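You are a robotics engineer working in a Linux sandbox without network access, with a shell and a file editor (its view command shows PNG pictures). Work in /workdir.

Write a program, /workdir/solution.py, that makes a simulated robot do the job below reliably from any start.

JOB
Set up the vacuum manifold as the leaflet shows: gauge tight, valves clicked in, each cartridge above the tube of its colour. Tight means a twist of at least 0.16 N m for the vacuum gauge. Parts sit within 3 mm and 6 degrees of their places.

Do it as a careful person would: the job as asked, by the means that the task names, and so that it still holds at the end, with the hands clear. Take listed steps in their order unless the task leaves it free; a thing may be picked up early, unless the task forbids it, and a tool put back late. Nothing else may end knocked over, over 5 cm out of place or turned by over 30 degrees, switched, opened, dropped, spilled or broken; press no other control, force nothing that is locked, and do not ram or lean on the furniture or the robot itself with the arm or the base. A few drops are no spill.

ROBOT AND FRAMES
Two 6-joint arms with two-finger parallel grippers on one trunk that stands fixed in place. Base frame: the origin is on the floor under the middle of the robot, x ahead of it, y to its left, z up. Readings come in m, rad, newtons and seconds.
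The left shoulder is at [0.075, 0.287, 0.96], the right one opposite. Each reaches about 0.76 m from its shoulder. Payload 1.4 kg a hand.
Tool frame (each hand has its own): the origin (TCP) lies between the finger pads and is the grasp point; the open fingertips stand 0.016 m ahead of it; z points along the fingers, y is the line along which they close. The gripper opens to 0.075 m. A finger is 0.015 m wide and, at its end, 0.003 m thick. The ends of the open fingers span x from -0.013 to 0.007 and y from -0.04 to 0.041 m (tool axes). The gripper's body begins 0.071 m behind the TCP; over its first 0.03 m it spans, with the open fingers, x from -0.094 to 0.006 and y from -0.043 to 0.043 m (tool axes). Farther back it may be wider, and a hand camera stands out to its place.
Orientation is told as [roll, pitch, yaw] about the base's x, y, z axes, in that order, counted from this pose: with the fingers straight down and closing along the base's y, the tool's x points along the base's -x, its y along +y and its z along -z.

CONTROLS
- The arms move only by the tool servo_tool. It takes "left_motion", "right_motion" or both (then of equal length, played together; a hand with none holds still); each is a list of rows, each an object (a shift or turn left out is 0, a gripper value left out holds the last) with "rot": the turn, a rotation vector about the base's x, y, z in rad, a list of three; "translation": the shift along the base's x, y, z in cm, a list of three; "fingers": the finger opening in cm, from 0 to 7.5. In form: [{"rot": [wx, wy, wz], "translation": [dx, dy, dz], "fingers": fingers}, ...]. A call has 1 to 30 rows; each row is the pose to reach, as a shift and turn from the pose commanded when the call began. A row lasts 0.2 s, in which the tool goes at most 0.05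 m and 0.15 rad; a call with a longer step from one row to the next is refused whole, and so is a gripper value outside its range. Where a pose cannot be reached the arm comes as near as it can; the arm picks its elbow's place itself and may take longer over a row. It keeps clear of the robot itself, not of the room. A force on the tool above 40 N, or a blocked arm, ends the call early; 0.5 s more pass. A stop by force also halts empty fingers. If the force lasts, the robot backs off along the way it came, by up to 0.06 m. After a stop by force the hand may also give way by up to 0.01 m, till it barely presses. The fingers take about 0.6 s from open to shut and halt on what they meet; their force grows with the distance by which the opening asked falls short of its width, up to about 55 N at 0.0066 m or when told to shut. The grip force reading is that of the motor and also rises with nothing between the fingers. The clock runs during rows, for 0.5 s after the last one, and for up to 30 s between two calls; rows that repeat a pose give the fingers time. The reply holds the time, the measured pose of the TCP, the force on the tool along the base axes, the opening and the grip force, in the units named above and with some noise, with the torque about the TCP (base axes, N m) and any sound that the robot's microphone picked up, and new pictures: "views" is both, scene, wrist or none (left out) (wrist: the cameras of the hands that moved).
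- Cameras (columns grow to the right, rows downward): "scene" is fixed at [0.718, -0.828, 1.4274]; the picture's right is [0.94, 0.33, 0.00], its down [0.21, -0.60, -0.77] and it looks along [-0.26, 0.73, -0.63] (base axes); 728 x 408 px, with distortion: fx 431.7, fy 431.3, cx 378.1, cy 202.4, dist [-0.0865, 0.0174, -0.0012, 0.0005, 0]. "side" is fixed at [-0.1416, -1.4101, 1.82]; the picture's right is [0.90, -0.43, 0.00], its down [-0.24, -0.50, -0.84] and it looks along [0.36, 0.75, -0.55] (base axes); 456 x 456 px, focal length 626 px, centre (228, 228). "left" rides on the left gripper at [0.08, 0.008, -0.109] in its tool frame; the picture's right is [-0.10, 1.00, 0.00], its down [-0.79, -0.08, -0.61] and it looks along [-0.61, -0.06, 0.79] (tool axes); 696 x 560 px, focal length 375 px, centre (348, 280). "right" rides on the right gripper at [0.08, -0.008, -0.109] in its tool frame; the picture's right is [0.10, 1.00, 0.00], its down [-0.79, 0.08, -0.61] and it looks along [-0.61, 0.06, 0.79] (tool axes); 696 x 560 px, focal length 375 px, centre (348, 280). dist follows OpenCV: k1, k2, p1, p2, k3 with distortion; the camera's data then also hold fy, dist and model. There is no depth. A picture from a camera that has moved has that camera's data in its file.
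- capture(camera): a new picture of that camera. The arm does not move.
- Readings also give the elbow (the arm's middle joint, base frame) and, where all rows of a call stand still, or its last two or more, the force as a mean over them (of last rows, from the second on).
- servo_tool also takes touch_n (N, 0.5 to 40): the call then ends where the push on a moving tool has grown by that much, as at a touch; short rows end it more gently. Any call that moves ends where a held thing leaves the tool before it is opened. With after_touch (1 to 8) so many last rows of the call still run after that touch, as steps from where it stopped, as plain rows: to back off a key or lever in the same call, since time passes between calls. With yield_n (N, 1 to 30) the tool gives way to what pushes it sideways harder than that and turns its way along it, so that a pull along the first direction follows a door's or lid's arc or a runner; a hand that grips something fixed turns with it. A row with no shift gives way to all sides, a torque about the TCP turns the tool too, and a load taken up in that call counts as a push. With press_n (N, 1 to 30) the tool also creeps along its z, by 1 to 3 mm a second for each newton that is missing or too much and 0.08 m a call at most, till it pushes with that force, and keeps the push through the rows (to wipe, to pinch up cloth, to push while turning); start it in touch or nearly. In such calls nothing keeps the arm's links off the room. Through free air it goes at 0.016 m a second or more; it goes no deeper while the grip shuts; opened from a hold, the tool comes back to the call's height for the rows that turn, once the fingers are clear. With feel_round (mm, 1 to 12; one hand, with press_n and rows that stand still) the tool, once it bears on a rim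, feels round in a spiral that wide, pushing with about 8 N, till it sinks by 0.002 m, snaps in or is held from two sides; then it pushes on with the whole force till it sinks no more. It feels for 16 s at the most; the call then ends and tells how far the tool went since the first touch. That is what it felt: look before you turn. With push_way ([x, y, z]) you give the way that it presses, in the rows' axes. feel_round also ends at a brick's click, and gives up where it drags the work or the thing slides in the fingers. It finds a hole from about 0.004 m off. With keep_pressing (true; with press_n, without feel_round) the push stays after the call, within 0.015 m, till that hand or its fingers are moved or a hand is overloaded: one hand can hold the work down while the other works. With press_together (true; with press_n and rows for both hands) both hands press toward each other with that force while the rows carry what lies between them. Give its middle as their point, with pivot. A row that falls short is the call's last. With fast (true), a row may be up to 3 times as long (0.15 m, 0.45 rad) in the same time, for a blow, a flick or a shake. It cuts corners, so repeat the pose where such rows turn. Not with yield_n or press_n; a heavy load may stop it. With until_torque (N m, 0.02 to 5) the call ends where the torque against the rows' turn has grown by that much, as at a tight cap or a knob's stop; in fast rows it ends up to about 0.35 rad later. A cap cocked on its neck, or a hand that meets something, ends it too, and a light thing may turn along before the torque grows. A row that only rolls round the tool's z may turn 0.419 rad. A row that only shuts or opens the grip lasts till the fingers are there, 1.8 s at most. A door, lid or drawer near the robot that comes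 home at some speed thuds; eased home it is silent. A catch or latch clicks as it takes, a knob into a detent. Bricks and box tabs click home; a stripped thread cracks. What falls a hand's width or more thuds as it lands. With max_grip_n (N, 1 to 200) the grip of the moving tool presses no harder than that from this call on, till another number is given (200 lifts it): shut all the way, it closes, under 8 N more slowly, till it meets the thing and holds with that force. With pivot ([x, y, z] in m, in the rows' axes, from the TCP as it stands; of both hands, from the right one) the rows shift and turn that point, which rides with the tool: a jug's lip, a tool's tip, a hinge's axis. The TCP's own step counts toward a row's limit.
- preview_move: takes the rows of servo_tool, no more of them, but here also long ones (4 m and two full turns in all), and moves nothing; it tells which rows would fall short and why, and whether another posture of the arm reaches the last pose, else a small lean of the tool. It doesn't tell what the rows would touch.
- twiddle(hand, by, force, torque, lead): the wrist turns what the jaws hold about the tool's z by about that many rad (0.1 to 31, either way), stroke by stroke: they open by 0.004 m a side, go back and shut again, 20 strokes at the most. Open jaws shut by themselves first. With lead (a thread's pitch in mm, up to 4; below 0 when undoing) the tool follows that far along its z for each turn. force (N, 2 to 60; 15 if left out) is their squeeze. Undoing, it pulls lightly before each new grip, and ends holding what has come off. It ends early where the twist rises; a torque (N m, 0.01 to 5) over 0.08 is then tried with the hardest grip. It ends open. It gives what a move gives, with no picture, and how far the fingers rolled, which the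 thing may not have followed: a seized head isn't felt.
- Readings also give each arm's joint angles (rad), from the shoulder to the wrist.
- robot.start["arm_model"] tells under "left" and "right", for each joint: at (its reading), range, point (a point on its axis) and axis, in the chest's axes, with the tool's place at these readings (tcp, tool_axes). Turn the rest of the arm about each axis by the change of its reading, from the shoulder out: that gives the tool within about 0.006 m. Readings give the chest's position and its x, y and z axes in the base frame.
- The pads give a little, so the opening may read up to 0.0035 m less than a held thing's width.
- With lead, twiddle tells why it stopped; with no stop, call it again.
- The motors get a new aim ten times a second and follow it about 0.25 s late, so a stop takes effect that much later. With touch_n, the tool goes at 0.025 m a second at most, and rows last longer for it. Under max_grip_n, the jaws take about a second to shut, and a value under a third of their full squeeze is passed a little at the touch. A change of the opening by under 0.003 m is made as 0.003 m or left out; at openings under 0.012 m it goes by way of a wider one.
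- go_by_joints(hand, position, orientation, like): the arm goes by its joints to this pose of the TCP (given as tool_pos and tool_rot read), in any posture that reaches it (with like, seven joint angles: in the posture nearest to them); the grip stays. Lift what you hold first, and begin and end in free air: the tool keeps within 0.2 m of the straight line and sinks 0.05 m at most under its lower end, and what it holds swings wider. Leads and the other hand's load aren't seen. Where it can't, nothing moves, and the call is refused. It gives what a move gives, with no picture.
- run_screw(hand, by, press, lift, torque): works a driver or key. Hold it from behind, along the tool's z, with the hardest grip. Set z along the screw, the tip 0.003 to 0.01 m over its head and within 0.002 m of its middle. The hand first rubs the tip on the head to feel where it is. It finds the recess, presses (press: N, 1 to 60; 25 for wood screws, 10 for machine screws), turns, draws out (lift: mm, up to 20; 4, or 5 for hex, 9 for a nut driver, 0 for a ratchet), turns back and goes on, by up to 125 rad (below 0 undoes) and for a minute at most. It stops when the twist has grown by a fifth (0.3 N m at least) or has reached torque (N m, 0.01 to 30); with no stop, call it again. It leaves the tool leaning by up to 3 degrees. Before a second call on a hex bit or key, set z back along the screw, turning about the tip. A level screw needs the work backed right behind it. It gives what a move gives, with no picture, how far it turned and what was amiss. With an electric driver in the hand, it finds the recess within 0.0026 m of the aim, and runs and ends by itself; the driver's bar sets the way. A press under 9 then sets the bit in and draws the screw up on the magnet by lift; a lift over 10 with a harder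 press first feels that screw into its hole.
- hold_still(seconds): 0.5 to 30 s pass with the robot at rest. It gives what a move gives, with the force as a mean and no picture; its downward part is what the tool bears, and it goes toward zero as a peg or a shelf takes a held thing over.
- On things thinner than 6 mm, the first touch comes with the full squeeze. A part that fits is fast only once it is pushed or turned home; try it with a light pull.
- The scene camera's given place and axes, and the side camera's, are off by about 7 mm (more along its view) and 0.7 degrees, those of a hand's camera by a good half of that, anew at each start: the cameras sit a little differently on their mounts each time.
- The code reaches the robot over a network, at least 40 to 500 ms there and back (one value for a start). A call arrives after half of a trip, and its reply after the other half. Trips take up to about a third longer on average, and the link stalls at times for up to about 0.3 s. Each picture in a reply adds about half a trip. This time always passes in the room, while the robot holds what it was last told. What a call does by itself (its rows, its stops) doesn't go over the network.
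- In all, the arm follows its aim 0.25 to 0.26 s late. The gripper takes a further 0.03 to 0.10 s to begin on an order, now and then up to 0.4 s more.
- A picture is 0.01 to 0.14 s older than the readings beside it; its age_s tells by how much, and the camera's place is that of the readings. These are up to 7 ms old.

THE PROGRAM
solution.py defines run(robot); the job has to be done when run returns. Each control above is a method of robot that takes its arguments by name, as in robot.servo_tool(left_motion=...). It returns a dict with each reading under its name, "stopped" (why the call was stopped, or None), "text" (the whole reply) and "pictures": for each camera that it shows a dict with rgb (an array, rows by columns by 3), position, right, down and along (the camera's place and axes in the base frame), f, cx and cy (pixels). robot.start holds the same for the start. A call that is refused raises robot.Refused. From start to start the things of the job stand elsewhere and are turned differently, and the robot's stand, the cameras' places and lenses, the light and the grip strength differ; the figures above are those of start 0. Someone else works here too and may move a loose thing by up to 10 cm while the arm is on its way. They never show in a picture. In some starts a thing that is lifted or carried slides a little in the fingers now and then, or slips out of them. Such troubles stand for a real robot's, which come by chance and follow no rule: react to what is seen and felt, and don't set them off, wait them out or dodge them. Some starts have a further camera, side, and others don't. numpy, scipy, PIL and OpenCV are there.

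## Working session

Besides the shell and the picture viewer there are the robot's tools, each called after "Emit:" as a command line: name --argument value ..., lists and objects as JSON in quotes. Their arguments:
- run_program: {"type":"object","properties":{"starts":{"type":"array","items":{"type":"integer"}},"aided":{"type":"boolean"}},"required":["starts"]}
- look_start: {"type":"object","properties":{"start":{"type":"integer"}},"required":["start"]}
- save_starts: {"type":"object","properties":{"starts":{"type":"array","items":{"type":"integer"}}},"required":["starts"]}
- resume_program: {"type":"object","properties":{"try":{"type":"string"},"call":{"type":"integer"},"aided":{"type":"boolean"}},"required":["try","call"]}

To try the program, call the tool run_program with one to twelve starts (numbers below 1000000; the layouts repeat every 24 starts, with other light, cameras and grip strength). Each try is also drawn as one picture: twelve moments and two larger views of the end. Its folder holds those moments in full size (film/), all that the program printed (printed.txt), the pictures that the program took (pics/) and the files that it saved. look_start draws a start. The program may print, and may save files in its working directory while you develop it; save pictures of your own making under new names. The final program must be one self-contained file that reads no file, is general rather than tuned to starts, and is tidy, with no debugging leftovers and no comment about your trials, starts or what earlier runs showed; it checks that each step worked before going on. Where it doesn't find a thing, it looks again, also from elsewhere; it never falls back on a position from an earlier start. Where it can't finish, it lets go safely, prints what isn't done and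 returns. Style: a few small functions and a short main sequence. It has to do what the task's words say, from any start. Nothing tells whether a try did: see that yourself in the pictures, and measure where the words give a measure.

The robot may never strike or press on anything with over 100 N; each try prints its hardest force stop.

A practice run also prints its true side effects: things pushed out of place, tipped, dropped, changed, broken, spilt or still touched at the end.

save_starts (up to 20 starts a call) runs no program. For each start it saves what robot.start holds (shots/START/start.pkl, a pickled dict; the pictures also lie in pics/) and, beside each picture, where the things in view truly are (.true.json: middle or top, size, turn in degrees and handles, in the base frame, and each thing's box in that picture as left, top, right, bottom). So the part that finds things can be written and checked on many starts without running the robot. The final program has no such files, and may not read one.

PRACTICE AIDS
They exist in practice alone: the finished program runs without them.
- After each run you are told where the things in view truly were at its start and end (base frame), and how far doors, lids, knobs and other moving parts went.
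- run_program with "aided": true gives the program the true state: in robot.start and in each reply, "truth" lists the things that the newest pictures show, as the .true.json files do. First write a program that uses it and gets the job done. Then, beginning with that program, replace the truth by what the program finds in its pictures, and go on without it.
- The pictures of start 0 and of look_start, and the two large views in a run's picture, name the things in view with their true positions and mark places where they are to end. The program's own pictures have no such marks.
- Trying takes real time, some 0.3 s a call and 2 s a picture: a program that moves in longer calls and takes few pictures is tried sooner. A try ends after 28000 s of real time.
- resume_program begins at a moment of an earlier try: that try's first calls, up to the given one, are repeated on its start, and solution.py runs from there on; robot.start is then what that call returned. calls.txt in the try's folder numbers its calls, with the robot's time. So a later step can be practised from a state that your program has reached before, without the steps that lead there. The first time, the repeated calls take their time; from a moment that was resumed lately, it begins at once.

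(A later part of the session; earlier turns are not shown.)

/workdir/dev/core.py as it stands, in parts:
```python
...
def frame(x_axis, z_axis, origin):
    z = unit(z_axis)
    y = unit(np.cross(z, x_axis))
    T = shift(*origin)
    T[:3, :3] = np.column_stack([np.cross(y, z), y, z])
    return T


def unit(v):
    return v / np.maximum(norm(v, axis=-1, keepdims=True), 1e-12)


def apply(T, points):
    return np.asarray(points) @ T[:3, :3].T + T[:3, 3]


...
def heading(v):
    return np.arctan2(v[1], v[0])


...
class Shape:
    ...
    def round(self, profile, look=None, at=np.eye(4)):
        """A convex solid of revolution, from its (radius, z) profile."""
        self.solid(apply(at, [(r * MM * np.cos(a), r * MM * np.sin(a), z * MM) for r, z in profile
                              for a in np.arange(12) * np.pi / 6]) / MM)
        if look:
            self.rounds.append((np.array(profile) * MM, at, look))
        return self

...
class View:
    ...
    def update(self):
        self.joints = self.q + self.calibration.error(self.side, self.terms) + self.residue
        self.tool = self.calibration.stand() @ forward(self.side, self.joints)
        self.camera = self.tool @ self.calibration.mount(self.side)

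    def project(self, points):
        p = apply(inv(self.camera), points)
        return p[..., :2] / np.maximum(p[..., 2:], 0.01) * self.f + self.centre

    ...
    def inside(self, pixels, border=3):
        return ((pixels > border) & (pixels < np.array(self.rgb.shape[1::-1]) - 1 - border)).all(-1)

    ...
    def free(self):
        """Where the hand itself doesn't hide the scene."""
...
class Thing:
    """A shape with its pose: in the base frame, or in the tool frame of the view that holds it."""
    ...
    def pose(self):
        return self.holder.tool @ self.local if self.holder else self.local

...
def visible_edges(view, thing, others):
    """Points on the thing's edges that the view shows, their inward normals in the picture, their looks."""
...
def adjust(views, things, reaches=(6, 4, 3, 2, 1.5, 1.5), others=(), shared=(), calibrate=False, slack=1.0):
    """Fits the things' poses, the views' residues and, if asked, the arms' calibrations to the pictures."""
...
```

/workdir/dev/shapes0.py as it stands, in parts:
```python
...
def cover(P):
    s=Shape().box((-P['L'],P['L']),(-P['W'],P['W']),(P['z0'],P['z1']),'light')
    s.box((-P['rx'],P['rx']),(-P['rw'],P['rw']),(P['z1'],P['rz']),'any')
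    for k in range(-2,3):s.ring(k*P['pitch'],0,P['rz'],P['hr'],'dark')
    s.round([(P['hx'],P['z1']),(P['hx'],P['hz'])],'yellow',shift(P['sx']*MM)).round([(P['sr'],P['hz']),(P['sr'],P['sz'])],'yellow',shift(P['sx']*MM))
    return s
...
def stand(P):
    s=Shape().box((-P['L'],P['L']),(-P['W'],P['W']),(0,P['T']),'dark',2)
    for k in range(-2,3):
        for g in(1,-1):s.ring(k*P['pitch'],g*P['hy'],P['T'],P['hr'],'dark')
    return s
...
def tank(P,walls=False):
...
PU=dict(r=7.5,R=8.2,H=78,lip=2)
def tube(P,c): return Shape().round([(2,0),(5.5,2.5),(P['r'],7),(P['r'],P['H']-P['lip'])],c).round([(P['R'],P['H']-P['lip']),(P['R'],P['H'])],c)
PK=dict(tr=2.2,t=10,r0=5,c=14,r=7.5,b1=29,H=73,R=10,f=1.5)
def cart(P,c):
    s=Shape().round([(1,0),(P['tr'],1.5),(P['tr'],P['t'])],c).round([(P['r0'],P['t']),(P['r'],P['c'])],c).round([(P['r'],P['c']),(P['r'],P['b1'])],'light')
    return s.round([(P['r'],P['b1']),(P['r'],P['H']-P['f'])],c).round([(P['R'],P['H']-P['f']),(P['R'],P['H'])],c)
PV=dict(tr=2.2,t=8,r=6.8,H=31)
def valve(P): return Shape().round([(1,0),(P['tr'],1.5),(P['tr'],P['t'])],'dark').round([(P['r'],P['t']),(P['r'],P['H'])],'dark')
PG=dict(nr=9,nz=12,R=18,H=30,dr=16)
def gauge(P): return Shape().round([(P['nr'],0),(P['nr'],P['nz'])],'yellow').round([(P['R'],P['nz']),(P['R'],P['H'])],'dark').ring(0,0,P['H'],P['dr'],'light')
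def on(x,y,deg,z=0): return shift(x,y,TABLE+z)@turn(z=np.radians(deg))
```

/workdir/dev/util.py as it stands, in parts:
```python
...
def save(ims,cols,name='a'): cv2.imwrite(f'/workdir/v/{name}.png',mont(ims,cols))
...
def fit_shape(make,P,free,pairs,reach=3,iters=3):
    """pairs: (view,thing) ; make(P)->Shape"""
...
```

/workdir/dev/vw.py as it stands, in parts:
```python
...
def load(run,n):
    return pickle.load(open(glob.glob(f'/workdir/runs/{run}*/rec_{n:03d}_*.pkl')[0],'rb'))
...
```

Emit:
run_program --starts '[0,1,2,3]'

```text
start 0: the program ran to its end; ended at 52 s after 13 calls; force stops 0; side effects: none; picture: runs/007_start0/film.png
truly, at the start (base frame, m): collection rack middle [0.39, -0.043, 0.786], turned -83.0 degrees; manifold cover middle [0.453, 0.272, 0.765], turned 175.0 degrees; collection tube middle [0.496, -0.339, 0.783], turned -90.0 degrees; sorbent cartridge middle [0.452, -0.46, 0.748], turned -20.0 degrees; collection tube middle [0.497, -0.219, 0.783], turned -90.0 degrees; sorbent cartridge middle [0.615, -0.321, 0.748], turned 68.0 degrees; collection tube middle [0.495, -0.379, 0.783], turned -90.0 degrees; sorbent cartridge middle [0.339, -0.234, 0.748], turned 109.0 degrees; collection tube middle [0.496, -0.259, 0.783], turned -90.0 degrees; sorbent cartridge middle [0.589, -0.218, 0.748], turned 165.0 degrees; collection tube middle [0.496, -0.299, 0.783], turned -90.0 degrees; sorbent cartridge middle [0.373, -0.335, 0.748], turned -28.0 degrees; vacuum gauge middle [0.675, 0.284, 0.755], turned 133.0 degrees; flow valve middle [0.609, -0.42, 0.747], turned 141.0 degrees; flow valve middle [0.37, -0.288, 0.747], turned -24.0 degrees; flow valve middle [0.515, -0.185, 0.747], turned -1.0 degrees
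truly, at the end (base frame, m): collection rack middle [0.39, -0.043, 0.786], turned -83.0 degrees; manifold cover middle [0.453, 0.272, 0.765], turned 175.0 degrees; collection tube middle [0.496, -0.339, 0.783], turned -90.0 degrees; sorbent cartridge middle [0.452, -0.46, 0.748], turned -20.0 degrees; collection tube middle [0.497, -0.219, 0.783], turned -90.0 degrees; sorbent cartridge middle [0.615, -0.321, 0.748], turned 68.0 degrees; collection tube middle [0.495, -0.379, 0.783], turned -90.0 degrees; sorbent cartridge middle [0.339, -0.234, 0.748], turned 109.0 degrees; collection tube middle [0.496, -0.259, 0.783], turned -90.0 degrees; sorbent cartridge middle [0.589, -0.218, 0.748], turned 165.0 degrees; collection tube middle [0.496, -0.299, 0.783], turned -90.0 degrees; sorbent cartridge middle [0.373, -0.335, 0.748], turned -28.0 degrees; vacuum gauge middle [0.675, 0.284, 0.755], turned 133.0 degrees; flow valve middle [0.609, -0.42, 0.747], turned 141.0 degrees; flow valve middle [0.37, -0.288, 0.747], turned -24.0 degrees; flow valve middle [0.531, -0.414, 0.747], turned 163.0 degrees
[0.73505576 0.22737344 1.5129289  1.40061109 1.57397888 0.73105375] [-0.76483546  0.06714971  1.70546746  1.3622417   1.58152907 -0.75694035] [0.26209998 0.07840001 0.99459998] [ 0.22500015 -0.50269961  0.99290002]
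None
51.7 t: 51.7
left_tool_pos: [0.4674, 0.4512, 0.9883]
left_tool_rot: [0.617, 0.26, -1.093]
left_ft_force: [0.6, 0.7, -0.5]
left_wrist_torque: [-0.02, -0.01, -0.01]
left_finger_gap: 0.075
left_grasp_force: 0.1
left_joint angles: [-0.106, 0.208, 0.0, 1.787, 0.616, 1.988, -1.396]
left_elbow: [0.1341, 0.308, 1.2179]
right_tool_pos: [0.3922, 0.0379, 1.0074]
right_tool_rot: [0.409, 0.583, -0.696]
right_ft_force: [-1.0, 0.5, -1.0]
right_wrist_torque: [0.02, -0.03, 0.0]
right_finger_gap: 0.075
right_grasp_force: 0.1
right_joint angles: [0.501, 0.588, 0.0, 1.211, 1.103, 0.909, 1.405]
right_elbow: [0.206, -0.22, 1.1799]
left joints allow a turn about the tool's z of: [0.524, -3.665]
right joints allow a turn about the tool's z of: [0.524, -3.491]
chest position: [-0.0001, -0.0001, 0.9599]
chest axes: [[1.0, 0.0, 0.0], [0.0, 1.0, 0.0], [0.0, 0.0, 1.0]]

start 1: the program ran to its end; ended at 52 s after 13 calls; force stops 0; side effects: none; picture: runs/007_start1/film.png
truly, at the start (base frame, m): collection rack middle [0.326, 0.049, 0.786], turned -83.0 degrees; manifold cover middle [0.531, 0.324, 0.765], turned -78.0 degrees; collection tube middle [0.445, -0.34, 0.783], turned -90.0 degrees; sorbent cartridge middle [0.333, -0.296, 0.748], turned 92.0 degrees; collection tube middle [0.445, -0.22, 0.783], turned -90.0 degrees; sorbent cartridge middle [0.341, -0.399, 0.748], turned -180.0 degrees; collection tube middle [0.445, -0.38, 0.783], turned -90.0 degrees; sorbent cartridge middle [0.385, -0.432, 0.748], turned -74.0 degrees; collection tube middle [0.445, -0.26, 0.783], turned -90.0 degrees; sorbent cartridge middle [0.337, -0.193, 0.748], turned 149.0 degrees; collection tube middle [0.445, -0.3, 0.783], turned -90.0 degrees; sorbent cartridge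 middle [0.539, -0.252, 0.748], turned 155.0 degrees; vacuum gauge middle [0.309, 0.282, 0.755], turned 52.0 degrees; flow valve middle [0.324, -0.257, 0.747], turned 0.0 degrees; flow valve middle [0.47, -0.436, 0.747], turned -118.0 degrees; flow valve middle [0.34, -0.459, 0.747], turned -138.0 degrees
truly, at the end (base frame, m): collection rack middle [0.326, 0.049, 0.786], turned -83.0 degrees; manifold cover middle [0.531, 0.324, 0.765], turned -78.0 degrees; collection tube middle [0.445, -0.34, 0.783], turned -90.0 degrees; sorbent cartridge middle [0.333, -0.296, 0.748], turned 92.0 degrees; collection tube middle [0.445, -0.22, 0.783], turned -90.0 degrees; sorbent cartridge middle [0.341, -0.399, 0.748], turned -180.0 degrees; collection tube middle [0.445, -0.38, 0.783], turned -90.0 degrees; sorbent cartridge middle [0.385, -0.432, 0.748], turned -74.0 degrees; collection tube middle [0.445, -0.26, 0.783], turned -90.0 degrees; sorbent cartridge middle [0.337, -0.193, 0.748], turned 149.0 degrees; collection tube middle [0.445, -0.3, 0.783], turned -90.0 degrees; sorbent cartridge middle [0.539, -0.252, 0.748], turned 155.0 degrees; vacuum gauge middle [0.309, 0.282, 0.755], turned 52.0 degrees; flow valve middle [0.324, -0.257, 0.747], turned 0.0 degrees; flow valve middle [0.47, -0.436, 0.747], turned -118.0 degrees; flow valve middle [0.34, -0.459, 0.747], turned -138.0 degrees
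[0.77837385 0.31660678 1.39696839 1.42445627 1.57390925 0.77496273] [-0.70156088  0.07482465  1.57955054  1.47776408  1.58477009 -0.69497907] [0.26849988 0.05190028 0.99490042] [ 0.23689999 -0.4893999   1.02240008]
None
51.5 t: 51.5
left_tool_pos: [0.4674, 0.451, 0.9877]
left_tool_rot: [0.618, 0.26, -1.089]
left_ft_force: [0.3, 0.5, 0.0]
left_wrist_torque: [-0.03, -0.01, -0.02]
left_finger_gap: 0.0751
left_grasp_force: 0.1
left_joint angles: [-0.105, 0.208, 0.0, 1.791, 0.613, 1.99, -1.395]
left_elbow: [0.134, 0.3079, 1.2179]
right_tool_pos: [0.3938, 0.0394, 1.0072]
right_tool_rot: [0.415, 0.588, -0.691]
right_ft_force: [-1.8, -0.1, 0.7]
right_wrist_torque: [-0.04, -0.01, 0.01]
right_finger_gap: 0.0751
right_grasp_force: 0.1
right_joint angles: [0.501, 0.595, 0.0, 1.206, 1.098, 0.902, 1.405]
right_elbow: [0.2072, -0.2192, 1.1788]
left joints allow a turn about the tool's z of: [0.524, -3.665]
right joints allow a turn about the tool's z of: [0.524, -3.491]
chest position: [0.0001, 0.0, 0.96]
chest axes: [[1.0, 0.0, 0.0], [0.0, 1.0, 0.0], [0.0, 0.0, 1.0]]

start 2: the program ran to its end; ended at 56 s after 13 calls; force stops 0; side effects: none; picture: runs/007_start2/film.png
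truly, at the start (base frame, m): collection rack middle [0.343, 0.085, 0.786], turned -86.0 degrees; manifold cover middle [0.495, 0.45, 0.765], turned -152.0 degrees; collection tube middle [0.448, -0.292, 0.783], turned -73.0 degrees; sorbent cartridge middle [0.585, 0.049, 0.748], turned 58.0 degrees; collection tube middle [0.414, -0.177, 0.783], turned -73.0 degrees; sorbent cartridge middle [0.576, -0.104, 0.748], turned -170.0 degrees; collection tube middle [0.459, -0.331, 0.783], turned -73.0 degrees; sorbent cartridge middle [0.266, -0.027, 0.748], turned 2.0 degrees; collection tube middle [0.425, -0.216, 0.783], turned -73.0 degrees; sorbent cartridge middle [0.527, -0.372, 0.748], turned 151.0 degrees; collection tube middle [0.437, -0.254, 0.783], turned -73.0 degrees; sorbent cartridge middle [0.565, -0.336, 0.748], turned -150.0 degrees; vacuum gauge middle [0.365, 0.283, 0.755], turned 142.0 degrees; flow valve middle [0.272, 0.069, 0.747], turned -76.0 degrees; flow valve middle [0.583, -0.184, 0.747], turned -127.0 degrees; flow valve middle [0.336, -0.093, 0.747], turned -133.0 degrees
truly, at the end (base frame, m): collection rack middle [0.343, 0.085, 0.786], turned -86.0 degrees; manifold cover middle [0.495, 0.45, 0.765], turned -152.0 degrees; collection tube middle [0.448, -0.292, 0.783], turned -73.0 degrees; sorbent cartridge middle [0.585, 0.049, 0.748], turned 58.0 degrees; collection tube middle [0.414, -0.177, 0.783], turned -73.0 degrees; sorbent cartridge middle [0.576, -0.104, 0.748], turned -170.0 degrees; collection tube middle [0.459, -0.331, 0.783], turned -73.0 degrees; sorbent cartridge middle [0.266, -0.027, 0.748], turned 2.0 degrees; collection tube middle [0.425, -0.216, 0.783], turned -73.0 degrees; sorbent cartridge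 middle [0.527, -0.372, 0.748], turned 151.0 degrees; collection tube middle [0.437, -0.254, 0.783], turned -73.0 degrees; sorbent cartridge middle [0.565, -0.336, 0.748], turned -150.0 degrees; vacuum gauge middle [0.365, 0.283, 0.755], turned 142.0 degrees; flow valve middle [0.272, 0.069, 0.747], turned -76.0 degrees; flow valve middle [0.583, -0.184, 0.747], turned -127.0 degrees; flow valve middle [0.336, -0.093, 0.747], turned -133.0 degrees
[0.6838009  0.12719684 1.53462202 1.49238154 1.56719148 0.68091881] [-0.62552181  0.08570021  1.57725475  1.46961563  1.58141462 -0.62512742] [0.24809992 0.11020002 1.01960016] [ 0.25349978 -0.47369998  1.01990023]
None
56.0 t: 56.0
left_tool_pos: [0.4677, 0.4509, 0.9888]
left_tool_rot: [0.623, 0.265, -1.089]
left_ft_force: [0.7, -0.1, -0.1]
left_wrist_torque: [-0.03, 0.02, 0.02]
left_finger_gap: 0.075
left_grasp_force: 0.0
left_joint angles: [-0.103, 0.208, 0.0, 1.791, 0.611, 1.997, -1.396]
left_elbow: [0.1341, 0.3078, 1.218]
right_tool_pos: [0.3937, 0.0397, 1.007]
right_tool_rot: [0.426, 0.581, -0.682]
right_ft_force: [-1.2, -1.1, 0.0]
right_wrist_torque: [-0.01, -0.02, 0.0]
right_finger_gap: 0.075
right_grasp_force: 0.0
right_joint angles: [0.503, 0.59, 0.0, 1.213, 1.087, 0.904, 1.401]
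right_elbow: [0.2059, -0.2202, 1.1789]
left joints allow a turn about the tool's z of: [0.524, -3.665]
right joints allow a turn about the tool's z of: [0.524, -3.491]
chest position: [0.0001, -0.0002, 0.9599]
chest axes: [[1.0, 0.0, 0.0], [0.0, 1.0, 0.0], [0.0, 0.0, 1.0]]

start 3: the program ran to its end; ended at 56 s after 13 calls; force stops 0; side effects: none; picture: runs/007_start3/film.png
truly, at the start (base frame, m): collection rack middle [0.396, 0.06, 0.786], turned -85.0 degrees; manifold cover middle [0.504, 0.416, 0.765], turned -170.0 degrees; collection tube middle [0.525, -0.296, 0.783], turned -92.0 degrees; sorbent cartridge middle [0.643, -0.268, 0.748], turned 128.0 degrees; collection tube middle [0.53, -0.176, 0.783], turned -92.0 degrees; sorbent cartridge middle [0.637, -0.161, 0.748], turned -18.0 degrees; collection tube middle [0.524, -0.336, 0.783], turned -92.0 degrees; sorbent cartridge middle [0.618, -0.367, 0.748], turned 159.0 degrees; collection tube middle [0.528, -0.216, 0.783], turned -92.0 degrees; sorbent cartridge middle [0.439, -0.308, 0.748], turned -172.0 degrees; collection tube middle [0.527, -0.256, 0.783], turned -92.0 degrees; sorbent cartridge middle [0.375, -0.16, 0.748], turned 98.0 degrees; vacuum gauge middle [0.611, 0.156, 0.755], turned 85.0 degrees; flow valve middle [0.613, -0.005, 0.747], turned 4.0 degrees; flow valve middle [0.542, -0.429, 0.747], turned -69.0 degrees; flow valve middle [0.307, 0.002, 0.747], turned -164.0 degrees
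truly, at the end (base frame, m): collection rack middle [0.396, 0.06, 0.786], turned -85.0 degrees; manifold cover middle [0.504, 0.416, 0.765], turned -170.0 degrees; collection tube middle [0.525, -0.296, 0.783], turned -92.0 degrees; sorbent cartridge middle [0.643, -0.268, 0.748], turned 128.0 degrees; collection tube middle [0.53, -0.176, 0.783], turned -92.0 degrees; sorbent cartridge middle [0.637, -0.161, 0.748], turned -18.0 degrees; collection tube middle [0.524, -0.336, 0.783], turned -92.0 degrees; sorbent cartridge middle [0.618, -0.367, 0.748], turned 159.0 degrees; collection tube middle [0.528, -0.216, 0.783], turned -92.0 degrees; sorbent cartridge middle [0.439, -0.308, 0.748], turned -172.0 degrees; collection tube middle [0.527, -0.256, 0.783], turned -92.0 degrees; sorbent cartridge middle [0.375, -0.16, 0.748], turned 98.0 degrees; vacuum gauge middle [0.611, 0.156, 0.755], turned 85.0 degrees; flow valve middle [0.613, -0.005, 0.747], turned 4.0 degrees; flow valve middle [0.542, -0.429, 0.747], turned -69.0 degrees; flow valve middle [0.307, 0.002, 0.747], turned -164.0 degrees
[0.55648426 0.30257909 1.41566291 1.42116029 1.5743331  0.55291297] [-0.63264376  0.07718622  1.69232975  1.36421334  1.58217693 -0.62990928] [0.31379974 0.11560007 0.99490019] [ 0.25219998 -0.47539935  0.99340024]
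None
55.8 t: 55.8
left_tool_pos: [0.4676, 0.4501, 0.9879]
left_tool_rot: [0.618, 0.262, -1.089]
left_ft_force: [1.1, 1.0, 0.0]
left_wrist_torque: [-0.02, 0.04, -0.01]
left_finger_gap: 0.0751
left_grasp_force: 0.1
left_joint angles: [-0.103, 0.209, 0.0, 1.787, 0.616, 1.993, -1.391]
left_elbow: [0.135, 0.3081, 1.2181]
right_tool_pos: [0.3943, 0.0386, 1.008]
right_tool_rot: [0.421, 0.58, -0.69]
right_ft_force: [-1.4, 0.1, -0.7]
right_wrist_torque: [0.02, -0.02, -0.01]
right_finger_gap: 0.0751
right_grasp_force: 0.0
right_joint angles: [0.501, 0.592, 0.0, 1.206, 1.098, 0.908, 1.401]
right_elbow: [0.2071, -0.2201, 1.1791]
left joints allow a turn about the tool's z of: [0.524, -3.491]
right joints allow a turn about the tool's z of: [0.524, -3.491]
chest position: [0.0, -0.0001, 0.9601]
chest axes: [[1.0, 0.0, 0.0], [0.0, 1.0, 0.0], [0.0, 0.0, 1.0]]
```

```bash
ls -lt --time-style=full-iso /workdir/runs/*/survey.pkl
```

```text
-rw-r--r-- 1 agent agent 30410533 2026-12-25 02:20:52.026797774 +0000 /workdir/runs/007_start3/survey.pkl
-rw-r--r-- 1 agent agent 30410533 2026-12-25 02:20:46.814798008 +0000 /workdir/runs/007_start2/survey.pkl
-rw-r--r-- 1 agent agent 30410533 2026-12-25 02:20:46.614798017 +0000 /workdir/runs/007_start1/survey.pkl
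-rw-r--r-- 1 agent agent 30410533 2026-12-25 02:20:38.666798374 +0000 /workdir/runs/007_start0/survey.pkl
```

```bash
cd /workdir/dev; df -h /workdir | tail -1; cat > geo5.py <<'E'
from shapes0 import *
cal,V,sh,T,PR,PC,PS,PT=pickle.load(open('/tmp/geo4.pkl','rb'))
def crop(v,p,r,s=420,gain=1.5):
    u=v.project(np.array(p));w=r*375/norm(v.camera[:3,3]-p);
    up=v.project(np.array(p)+[0,0,0.01])-u
    M=cv2.getRotationMatrix2D(tuple(u),np.degrees(np.arctan2(up[0],-up[1])),s/2/w);M[:,2]+=s/2-u
    return cv2.convertScaleAbs(cv2.warpAffine(v.rgb[...,::-1],M,(s,s),flags=cv2.INTER_CUBIC),alpha=gain)
def best(p,n,low=0):
    c=[]
    for i,v in enumerate(V):
        u=v.project(np.array(p));d=v.camera[:3,3]-p
        if v.inside(u,25) and v.free[int(u[1]),int(u[0])]:c.append((norm(d)*(1+low*unit(d)[2]**2),i))
    return [V[i] for _,i in sorted(c)[:n]]
if __name__=='__main__':
    ims=[]
    p=apply(T[1].pose,[.11,0,.03]);ims+=[crop(v,p,.035) for v in best(p,4,6)]
    p=np.array([.666,.292,.755]);ims+=[crop(v,p,.03) for v in best(p,4,6)]
    p=np.array([.366,-.283,.747]);ims+=[crop(v,p,.025,gain=2.5) for v in best(p,2)]
    p=np.array([.612,-.411,.747]);ims+=[crop(v,p,.025,gain=2.5) for v in best(p,2)]
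    p=np.array([.373,-.329,.747]);ims+=[crop(v,p,.045) for v in best(p,2)]
    p=np.array([.498,-.33,.79]);ims+=[crop(v,p,.055) for v in best(p,2,5)]
    save(ims,4)
E
python3 geo5.py
```

```text
/dev/vda        252G  2.4G   79G   3% /
```

View /workdir/v/a.png

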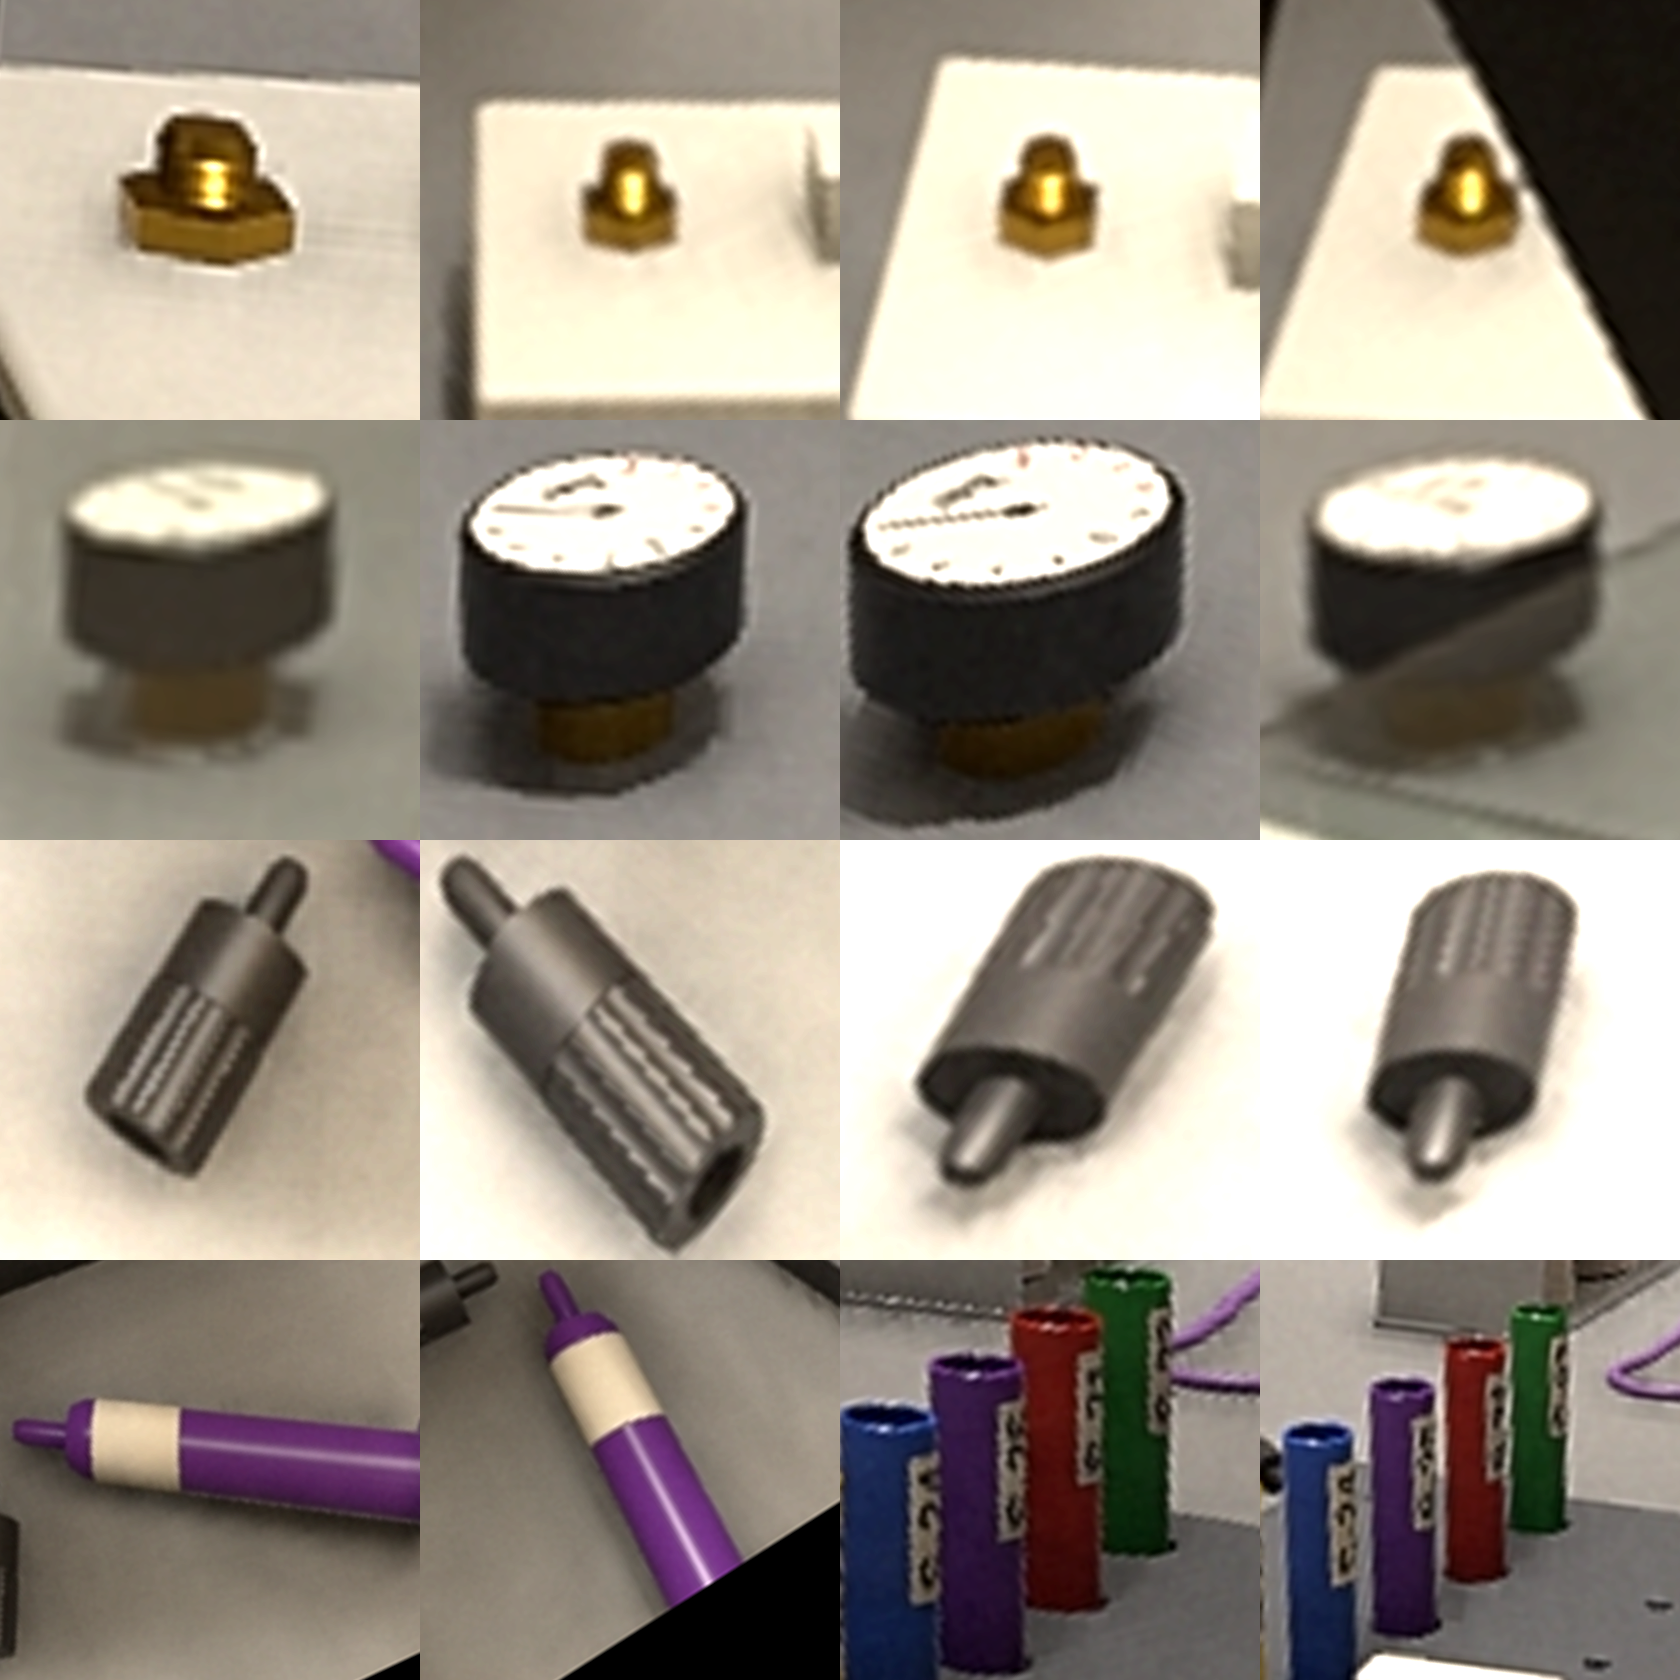

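```bash
cd /workdir/dev; cat > geo6.py <<'E'
from shapes0 import *
import shapes0
cal,V,sh,T,PR,PC,PS,PT=pickle.load(open('/tmp/geo4.pkl','rb'))
old=cal.stand();cal.values[5]=-0.0145;cal.values[0]=0.003;D=cal.stand()@inv(old)
for v in V:v.update()
def flat(T):return on(T[0,3],T[1,3],np.degrees(heading(T[:3,0])))
for t in T:t.local=flat(D@t.local);t.doubt=UPRIGHT
PC.update(z0=26,z1=34,rz=51,hz=38.5,hx=8,sr=4.7,sz=48);PS['T']=20;PT.update(fz=4,nz=39)
PG.update(nz=13,nr=9.5)
def near(t,n=24,d=0.36):
    c=[(len(visible_edges(v,t,())[0])/norm(v.camera[:3,3]-t.pose[:3,3])**.5,i) for i,v in enumerate(V) if norm(v.camera[:3,3]-t.pose[:3,3])<d]
    return [(V[i],t) for k,i in sorted(c)[::-1][:n] if k>0]
T[1].shape=cover(PC);T[2].shape=stand(PS);T[3].shape=tank(PT)
def lying(x,y,z,deg,tilt,L):
    a=np.radians(deg);t=np.radians(tilt);ax=np.array([np.cos(a)*np.sin(t),np.sin(a)*np.sin(t),np.cos(t)])
    return frame(UP,ax,np.array([x,y,z])-ax*L/2)
def pick(shape,x,y,z,deg,tilt,L):
    best=[]
    for d in(0,90,180,270):
        t=Thing(shape,lying(x,y,z,deg+d,tilt,L),LOOSE*[.3,.3,.1,.5,.3,.01]);adjust([v for v,_ in near(t,8)],[t],(5,3,2,1.5),others=T,slack=.01);best.append((t.match,d,t))
    m,d,t=max(best,key=lambda x:x[0]);print(d,m,apply(t.pose,[0,0,L/2])-[x,y,z],t.pose[:3,2]);return t
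K={c:pick(cart(PK,c),x,y,.748,d,88,.073) for c,x,y,d in(('red',.452,-.46,-20),('yellow',.615,-.321,68),('green',.339,-.234,109),('blue',.589,-.218,165),('purple',.373,-.335,-28))}
W=[pick(valve(PV),x,y,.747,d,90,.031) for x,y,d in((.609,-.42,141),(.37,-.288,-24),(.531,-.414,163))]
U={c:Thing(tube(PU,c),on(x,y,0,.004),UPRIGHT*[1,1,1,20,20,.01]) for c,x,y in(('red',.496,-.339),('yellow',.497,-.219),('green',.495,-.379),('blue',.496,-.259),('purple',.496,-.299))}
G=Thing(gauge(PG),on(.675,.284,0),UPRIGHT*[1,1,1,1,1,.01])
allt=T+list(K.values())+W+list(U.values())+[G]
adjust(V,list(U.values())+[G],(6,4,3,2),others=T,slack=.01)
for it in range(3):
    r=(3,2,1.5)[it]
    fit_shape(rack,PR,'L W T B p0 p1 pw ph s1 s0 hr bx bw bz cr'.split(),near(T[0],16),r,2)
    fit_shape(cover,PC,'L W z0 z1 rx rw rz hr sx hz hx sr sz'.split(),near(T[1]),r,2)
    fit_shape(stand,PS,'L W T hy hr'.split(),near(T[2]),r,2)
    fit_shape(tank,PT,'fx fy fr fz nx0 nx1 nx2 nz nr nr2'.split(),near(T[3]),r,2)
    fit_shape(gauge,PG,'nr nz R H dr'.split(),near(G),r,2)
    fit_shape(valve,PV,'tr t r H'.split(),sum([near(t,8) for t in W],[]),r,2)
    for t in W:t.shape=valve(PV)
    for c in('green','purple'):fit_shape(lambda P:cart(P,c),PK,'tr t r0 c r b1 H R f'.split(),near(K[c],10),r,2)
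    for c in('red','blue'):fit_shape(lambda P:tube(P,c),PU,'r R H lip'.split(),near(U[c],10),r,2)
    for c in K:K[c].shape=cart(PK,c);U[c].shape=tube(PU,c)
    adjust(V,T,(2,1.5),shared=sh[:300],calibrate=True,others=U.values())
    for t in allt[4:]:adjust([v for v,_ in near(t,12)],[t],(2,1.5),others=T,slack=.01) if 0 else None
    res=[v.residue.copy() for v in V]
    import core;keep=core.RESIDUE_DOUBT
    for v in V:v.q=v.q+v.residue;v.residue=v.residue*0
    adjust(V,allt[4:],(2,1.5),others=T,slack=.01)
    for v,r0 in zip(V,res):v.q=v.q-r0;v.residue=r0;v.update()
for t in allt:print(t.pose[:3,3],t.pose[:3,2],round(t.match,2),t.seen)
print(cal.values.reshape(-1,6)*1000)
for v in V:v.channels={}
pickle.dump((cal,V,sh,allt,PR,PC,PS,PT,PG,PV,PK,PU),open('/tmp/geo6.pkl','wb'))
E
time OMP_NUM_THREADS=1 python3 geo6.py 2>&1 | tail -75
```

```text
270 0.654037073149832 [ 0.0001 -0.0012  0.0008] [-0.3308 -0.9437 -0.0026]
270 0.7417570889380553 [ 0.0008 -0.0005  0.0009] [ 0.9232 -0.3841  0.0104]
270 0.5823990504497306 [0.0011 0.     0.0019] [0.9412 0.3373 0.0159]
270 0.5534113549771227 [ 0.0011  0.0008 -0.0001] [0.3037 0.9528 0.0042]
270 0.5912888518165952 [-0.0002 -0.0017  0.0005] [-0.4464 -0.8948  0.0012]
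180 0.6143568643129298 [0.0002 0.0005 0.001 ] [ 0.7831 -0.6219 -0.0015]
180 0.8129751668962021 [-0.0002 -0.0007 -0.0002] [-0.9125  0.4086 -0.0205]
180 0.6405228758169934 [ 0.0009 -0.0016 -0.0024] [ 0.9577 -0.2877  0.0022]
{'L': 120.62, 'W': 37.66, 'T': 5.11, 'B': 5.96, 'p0': 90.59, 'p1': 99.5, 'pw': 15.76, 'ph': 92.48, 's1': 51.97, 's0': 46.2, 'hr': 8.35, 'bx': 84.33, 'bw': 14.48, 'bz': 10.25, 'cr': 8.73} med 0.74 10441
{'L': 136.02, 'W': 52.54, 'z0': 24.57, 'z1': 33.48, 'rx': 80.47, 'rw': 13.08, 'rz': 51.15, 'hr': 2.55, 'sx': 110.56, 'hz': 40.88, 'hx': 8.03, 'sr': 4.57, 'sz': 49.34} med 0.5 5507
{'L': 105.57, 'W': 75.14, 'T': 19.85, 'hy': 52.16, 'hr': 2.51} med 0.57 4206
{'fx': 115.54, 'fy': 33.51, 'fr': 9.44, 'fz': 3.5, 'nx0': 129.17, 'nx1': 141.11, 'nx2': 159.02, 'nz': 42.49, 'nr': 10.69, 'nr2': 3.62} med 0.68 1468
{'nr': 9.5, 'nz': 12.27, 'R': 17.73, 'H': 29.71, 'dr': 16.31} med 0.09 75
{'tr': 2.42, 't': 9.08, 'r': 6.79, 'H': 30.92} med 0.44 653
{'tr': 2.23, 't': 10.5, 'r0': 5.57, 'c': 13.35, 'r': 6.99, 'b1': 29.4, 'H': 70.71, 'R': 6.59, 'f': -1.14} med 0.54 637
{'tr': 2.29, 't': 9.89, 'r0': 5.53, 'c': 14.34, 'r': 7.17, 'b1': 30.21, 'H': 70.93, 'R': 6.24, 'f': -1.37} med 0.59 919
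{'r': 7.78, 'R': 7.98, 'H': 77.71, 'lip': 1.2} med 0.62 740
{'r': 7.66, 'R': 8.09, 'H': 77.35, 'lip': 0.46} med 0.67 625
{'L': 120.66, 'W': 37.94, 'T': 4.83, 'B': 6.0, 'p0': 90.43, 'p1': 99.15, 'pw': 16.04, 'ph': 92.43, 's1': 52.08, 's0': 46.33, 'hr': 8.33, 'bx': 85.49, 'bw': 14.91, 'bz': 10.68, 'cr': 8.66} med 0.42 10361
{'L': 135.97, 'W': 52.54, 'z0': 25.63, 'z1': 33.44, 'rx': 80.6, 'rw': 13.12, 'rz': 51.27, 'hr': 2.55, 'sx': 110.47, 'hz': 41.25, 'hx': 7.86, 'sr': 3.97, 'sz': 49.88} med 0.18 5446
{'L': 105.61, 'W': 75.21, 'T': 19.74, 'hy': 52.09, 'hr': 2.53} med 0.23 4035
{'fx': 116.0, 'fy': 33.57, 'fr': 9.45, 'fz': 3.31, 'nx0': 129.62, 'nx1': 141.5, 'nx2': 159.63, 'nz': 42.23, 'nr': 10.73, 'nr2': 3.64} med 0.42 1486
{'nr': 9.5, 'nz': 12.7, 'R': 17.81, 'H': 29.97, 'dr': 16.32} med 0.99 18
{'tr': 2.7, 't': 9.11, 'r': 6.85, 'H': 31.27} med 0.98 224
{'tr': 2.3, 't': 9.86, 'r0': 6.23, 'c': 14.9, 'r': 6.92, 'b1': 30.96, 'H': 71.23, 'R': 6.15, 'f': -1.67} med 0.86 193
{'tr': 2.47, 't': 10.53, 'r0': 7.01, 'c': 14.2, 'r': 7.0, 'b1': 30.56, 'H': 70.81, 'R': 6.15, 'f': -1.25} med 0.37 510
{'r': 7.8, 'R': 8.06, 'H': 77.61, 'lip': 0.59} med 1.29 49
{'r': 8.08, 'R': 8.09, 'H': 77.82, 'lip': 0.97} med 1.19 54
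{'L': 120.72, 'W': 37.96, 'T': 4.76, 'B': 5.98, 'p0': 90.46, 'p1': 98.74, 'pw': 16.14, 'ph': 92.38, 's1': 52.19, 's0': 46.41, 'hr': 8.3, 'bx': 85.53, 'bw': 14.96, 'bz': 10.72, 'cr': 8.64} med 0.3 10139
{'L': 136.01, 'W': 52.56, 'z0': 26.19, 'z1': 33.35, 'rx': 80.61, 'rw': 13.13, 'rz': 51.28, 'hr': 2.55, 'sx': 110.36, 'hz': 41.28, 'hx': 7.89, 'sr': 3.86, 'sz': 50.23} med 0.16 5457
{'L': 105.64, 'W': 75.24, 'T': 19.66, 'hy': 52.11, 'hr': 2.54} med 0.22 4048
{'fx': 116.26, 'fy': 33.61, 'fr': 9.45, 'fz': 3.26, 'nx0': 130.08, 'nx1': 141.96, 'nx2': 160.09, 'nz': 42.06, 'nr': 10.75, 'nr2': 3.66} med 0.41 1422
{'nr': 9.5, 'nz': 12.97, 'R': 17.46, 'H': 29.58, 'dr': 15.95} med 1.02 19
{'tr': 2.63, 't': 8.88, 'r': 6.82, 'H': 31.3} med 0.91 243
{'tr': 2.21, 't': 10.47, 'r0': 6.4, 'c': 14.4, 'r': 7.0, 'b1': 30.67, 'H': 70.91, 'R': 6.12, 'f': -1.35} med 0.77 281
{'tr': 2.37, 't': 11.55, 'r0': 6.98, 'c': 14.23, 'r': 6.97, 'b1': 30.44, 'H': 69.82, 'R': 6.12, 'f': -0.26} med 0.32 550
{'r': 8.47, 'R': 8.01, 'H': 77.93, 'lip': 1.04} med 1.68 100
{'r': 8.82, 'R': 8.47, 'H': 77.72, 'lip': 0.6} med 1.57 237
[ 0.3874 -0.0368  0.7396] [ 0.0007 -0.0002  1.    ] 0.68 3806
[0.4447 0.2808 0.7405] [ 0.0008 -0.0016  1.    ] 0.92 6129
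[ 0.4988 -0.2919  0.7408] [-0.0012  0.0005  1.    ] 0.86 7626
[0.5072 0.0082 0.7391] [ 0.0001 -0.001   1.    ] 0.92 3848
[ 0.4663 -0.4237  0.7505] [-0.2979 -0.9546 -0.0098] 0.6 1065
[ 0.5839 -0.3088  0.7471] [ 0.9668 -0.2534  0.0316] 0.22 2187
[ 0.3061 -0.2413  0.7494] [ 0.9612  0.2726 -0.0413] 0.4 1177
[ 0.5801 -0.2494  0.747 ] [0.2581 0.9649 0.0492] 0.37 1570
[ 0.3903 -0.3014  0.7485] [-0.4456 -0.8941  0.0452] 0.53 1435
[ 0.6051 -0.41    0.7455] [ 0.7439 -0.6608 -0.0994] 0.37 825
[ 0.3845 -0.295   0.7436] [-0.9251  0.3772 -0.0436] 0.25 665
[ 0.5167 -0.4103  0.7441] [ 0.9396 -0.3423  0.0087] 0.14 225
[ 0.503  -0.3359  0.744 ] [-0.0521 -0.0098  0.9986] 0.16 1617
[ 0.5007 -0.2158  0.744 ] [-0.0081 -0.0374  0.9993] 0.19 1685
[ 0.4981 -0.3739  0.7442] [0.0262 0.0093 0.9996] 0.48 1115
[ 0.4978 -0.2536  0.7445] [0.0131 0.018  0.9998] 0.42 1709
[ 0.4971 -0.2934  0.7448] [0.0239 0.0137 0.9996] 0.49 1745
[0.6742 0.285  0.7405] [-0.0002 -0.0001  1.    ] 0.14 1847
[[ -0.       0.       0.9925  -1.1107 -20.0111   0.    ]
 [  2.8036   4.1423  -9.0886  -1.2241  -0.9393   2.5424]
 [-21.1229  17.4236  -2.0931 -46.1605   0.836   47.5804]
 [  0.       0.5476   0.4782   1.5089   8.971   -0.707 ]
 [ -2.3965  -0.4508  -0.3288  -0.3071  -0.715   -0.8182]
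 [  1.0184   2.5134   3.966    0.8104  -1.1869   5.7746]
 [ 16.823   15.9434  -1.3464 -89.3901   1.6873 -28.5569]
 [  0.       0.643    0.1284   0.2406   8.8721   1.1619]
 [ -2.0029  -0.496   -0.3643  -0.7836  -0.3818  -0.2289]]
real	2m57.087s
user	2m53.821s
sys	0m3.096s
```

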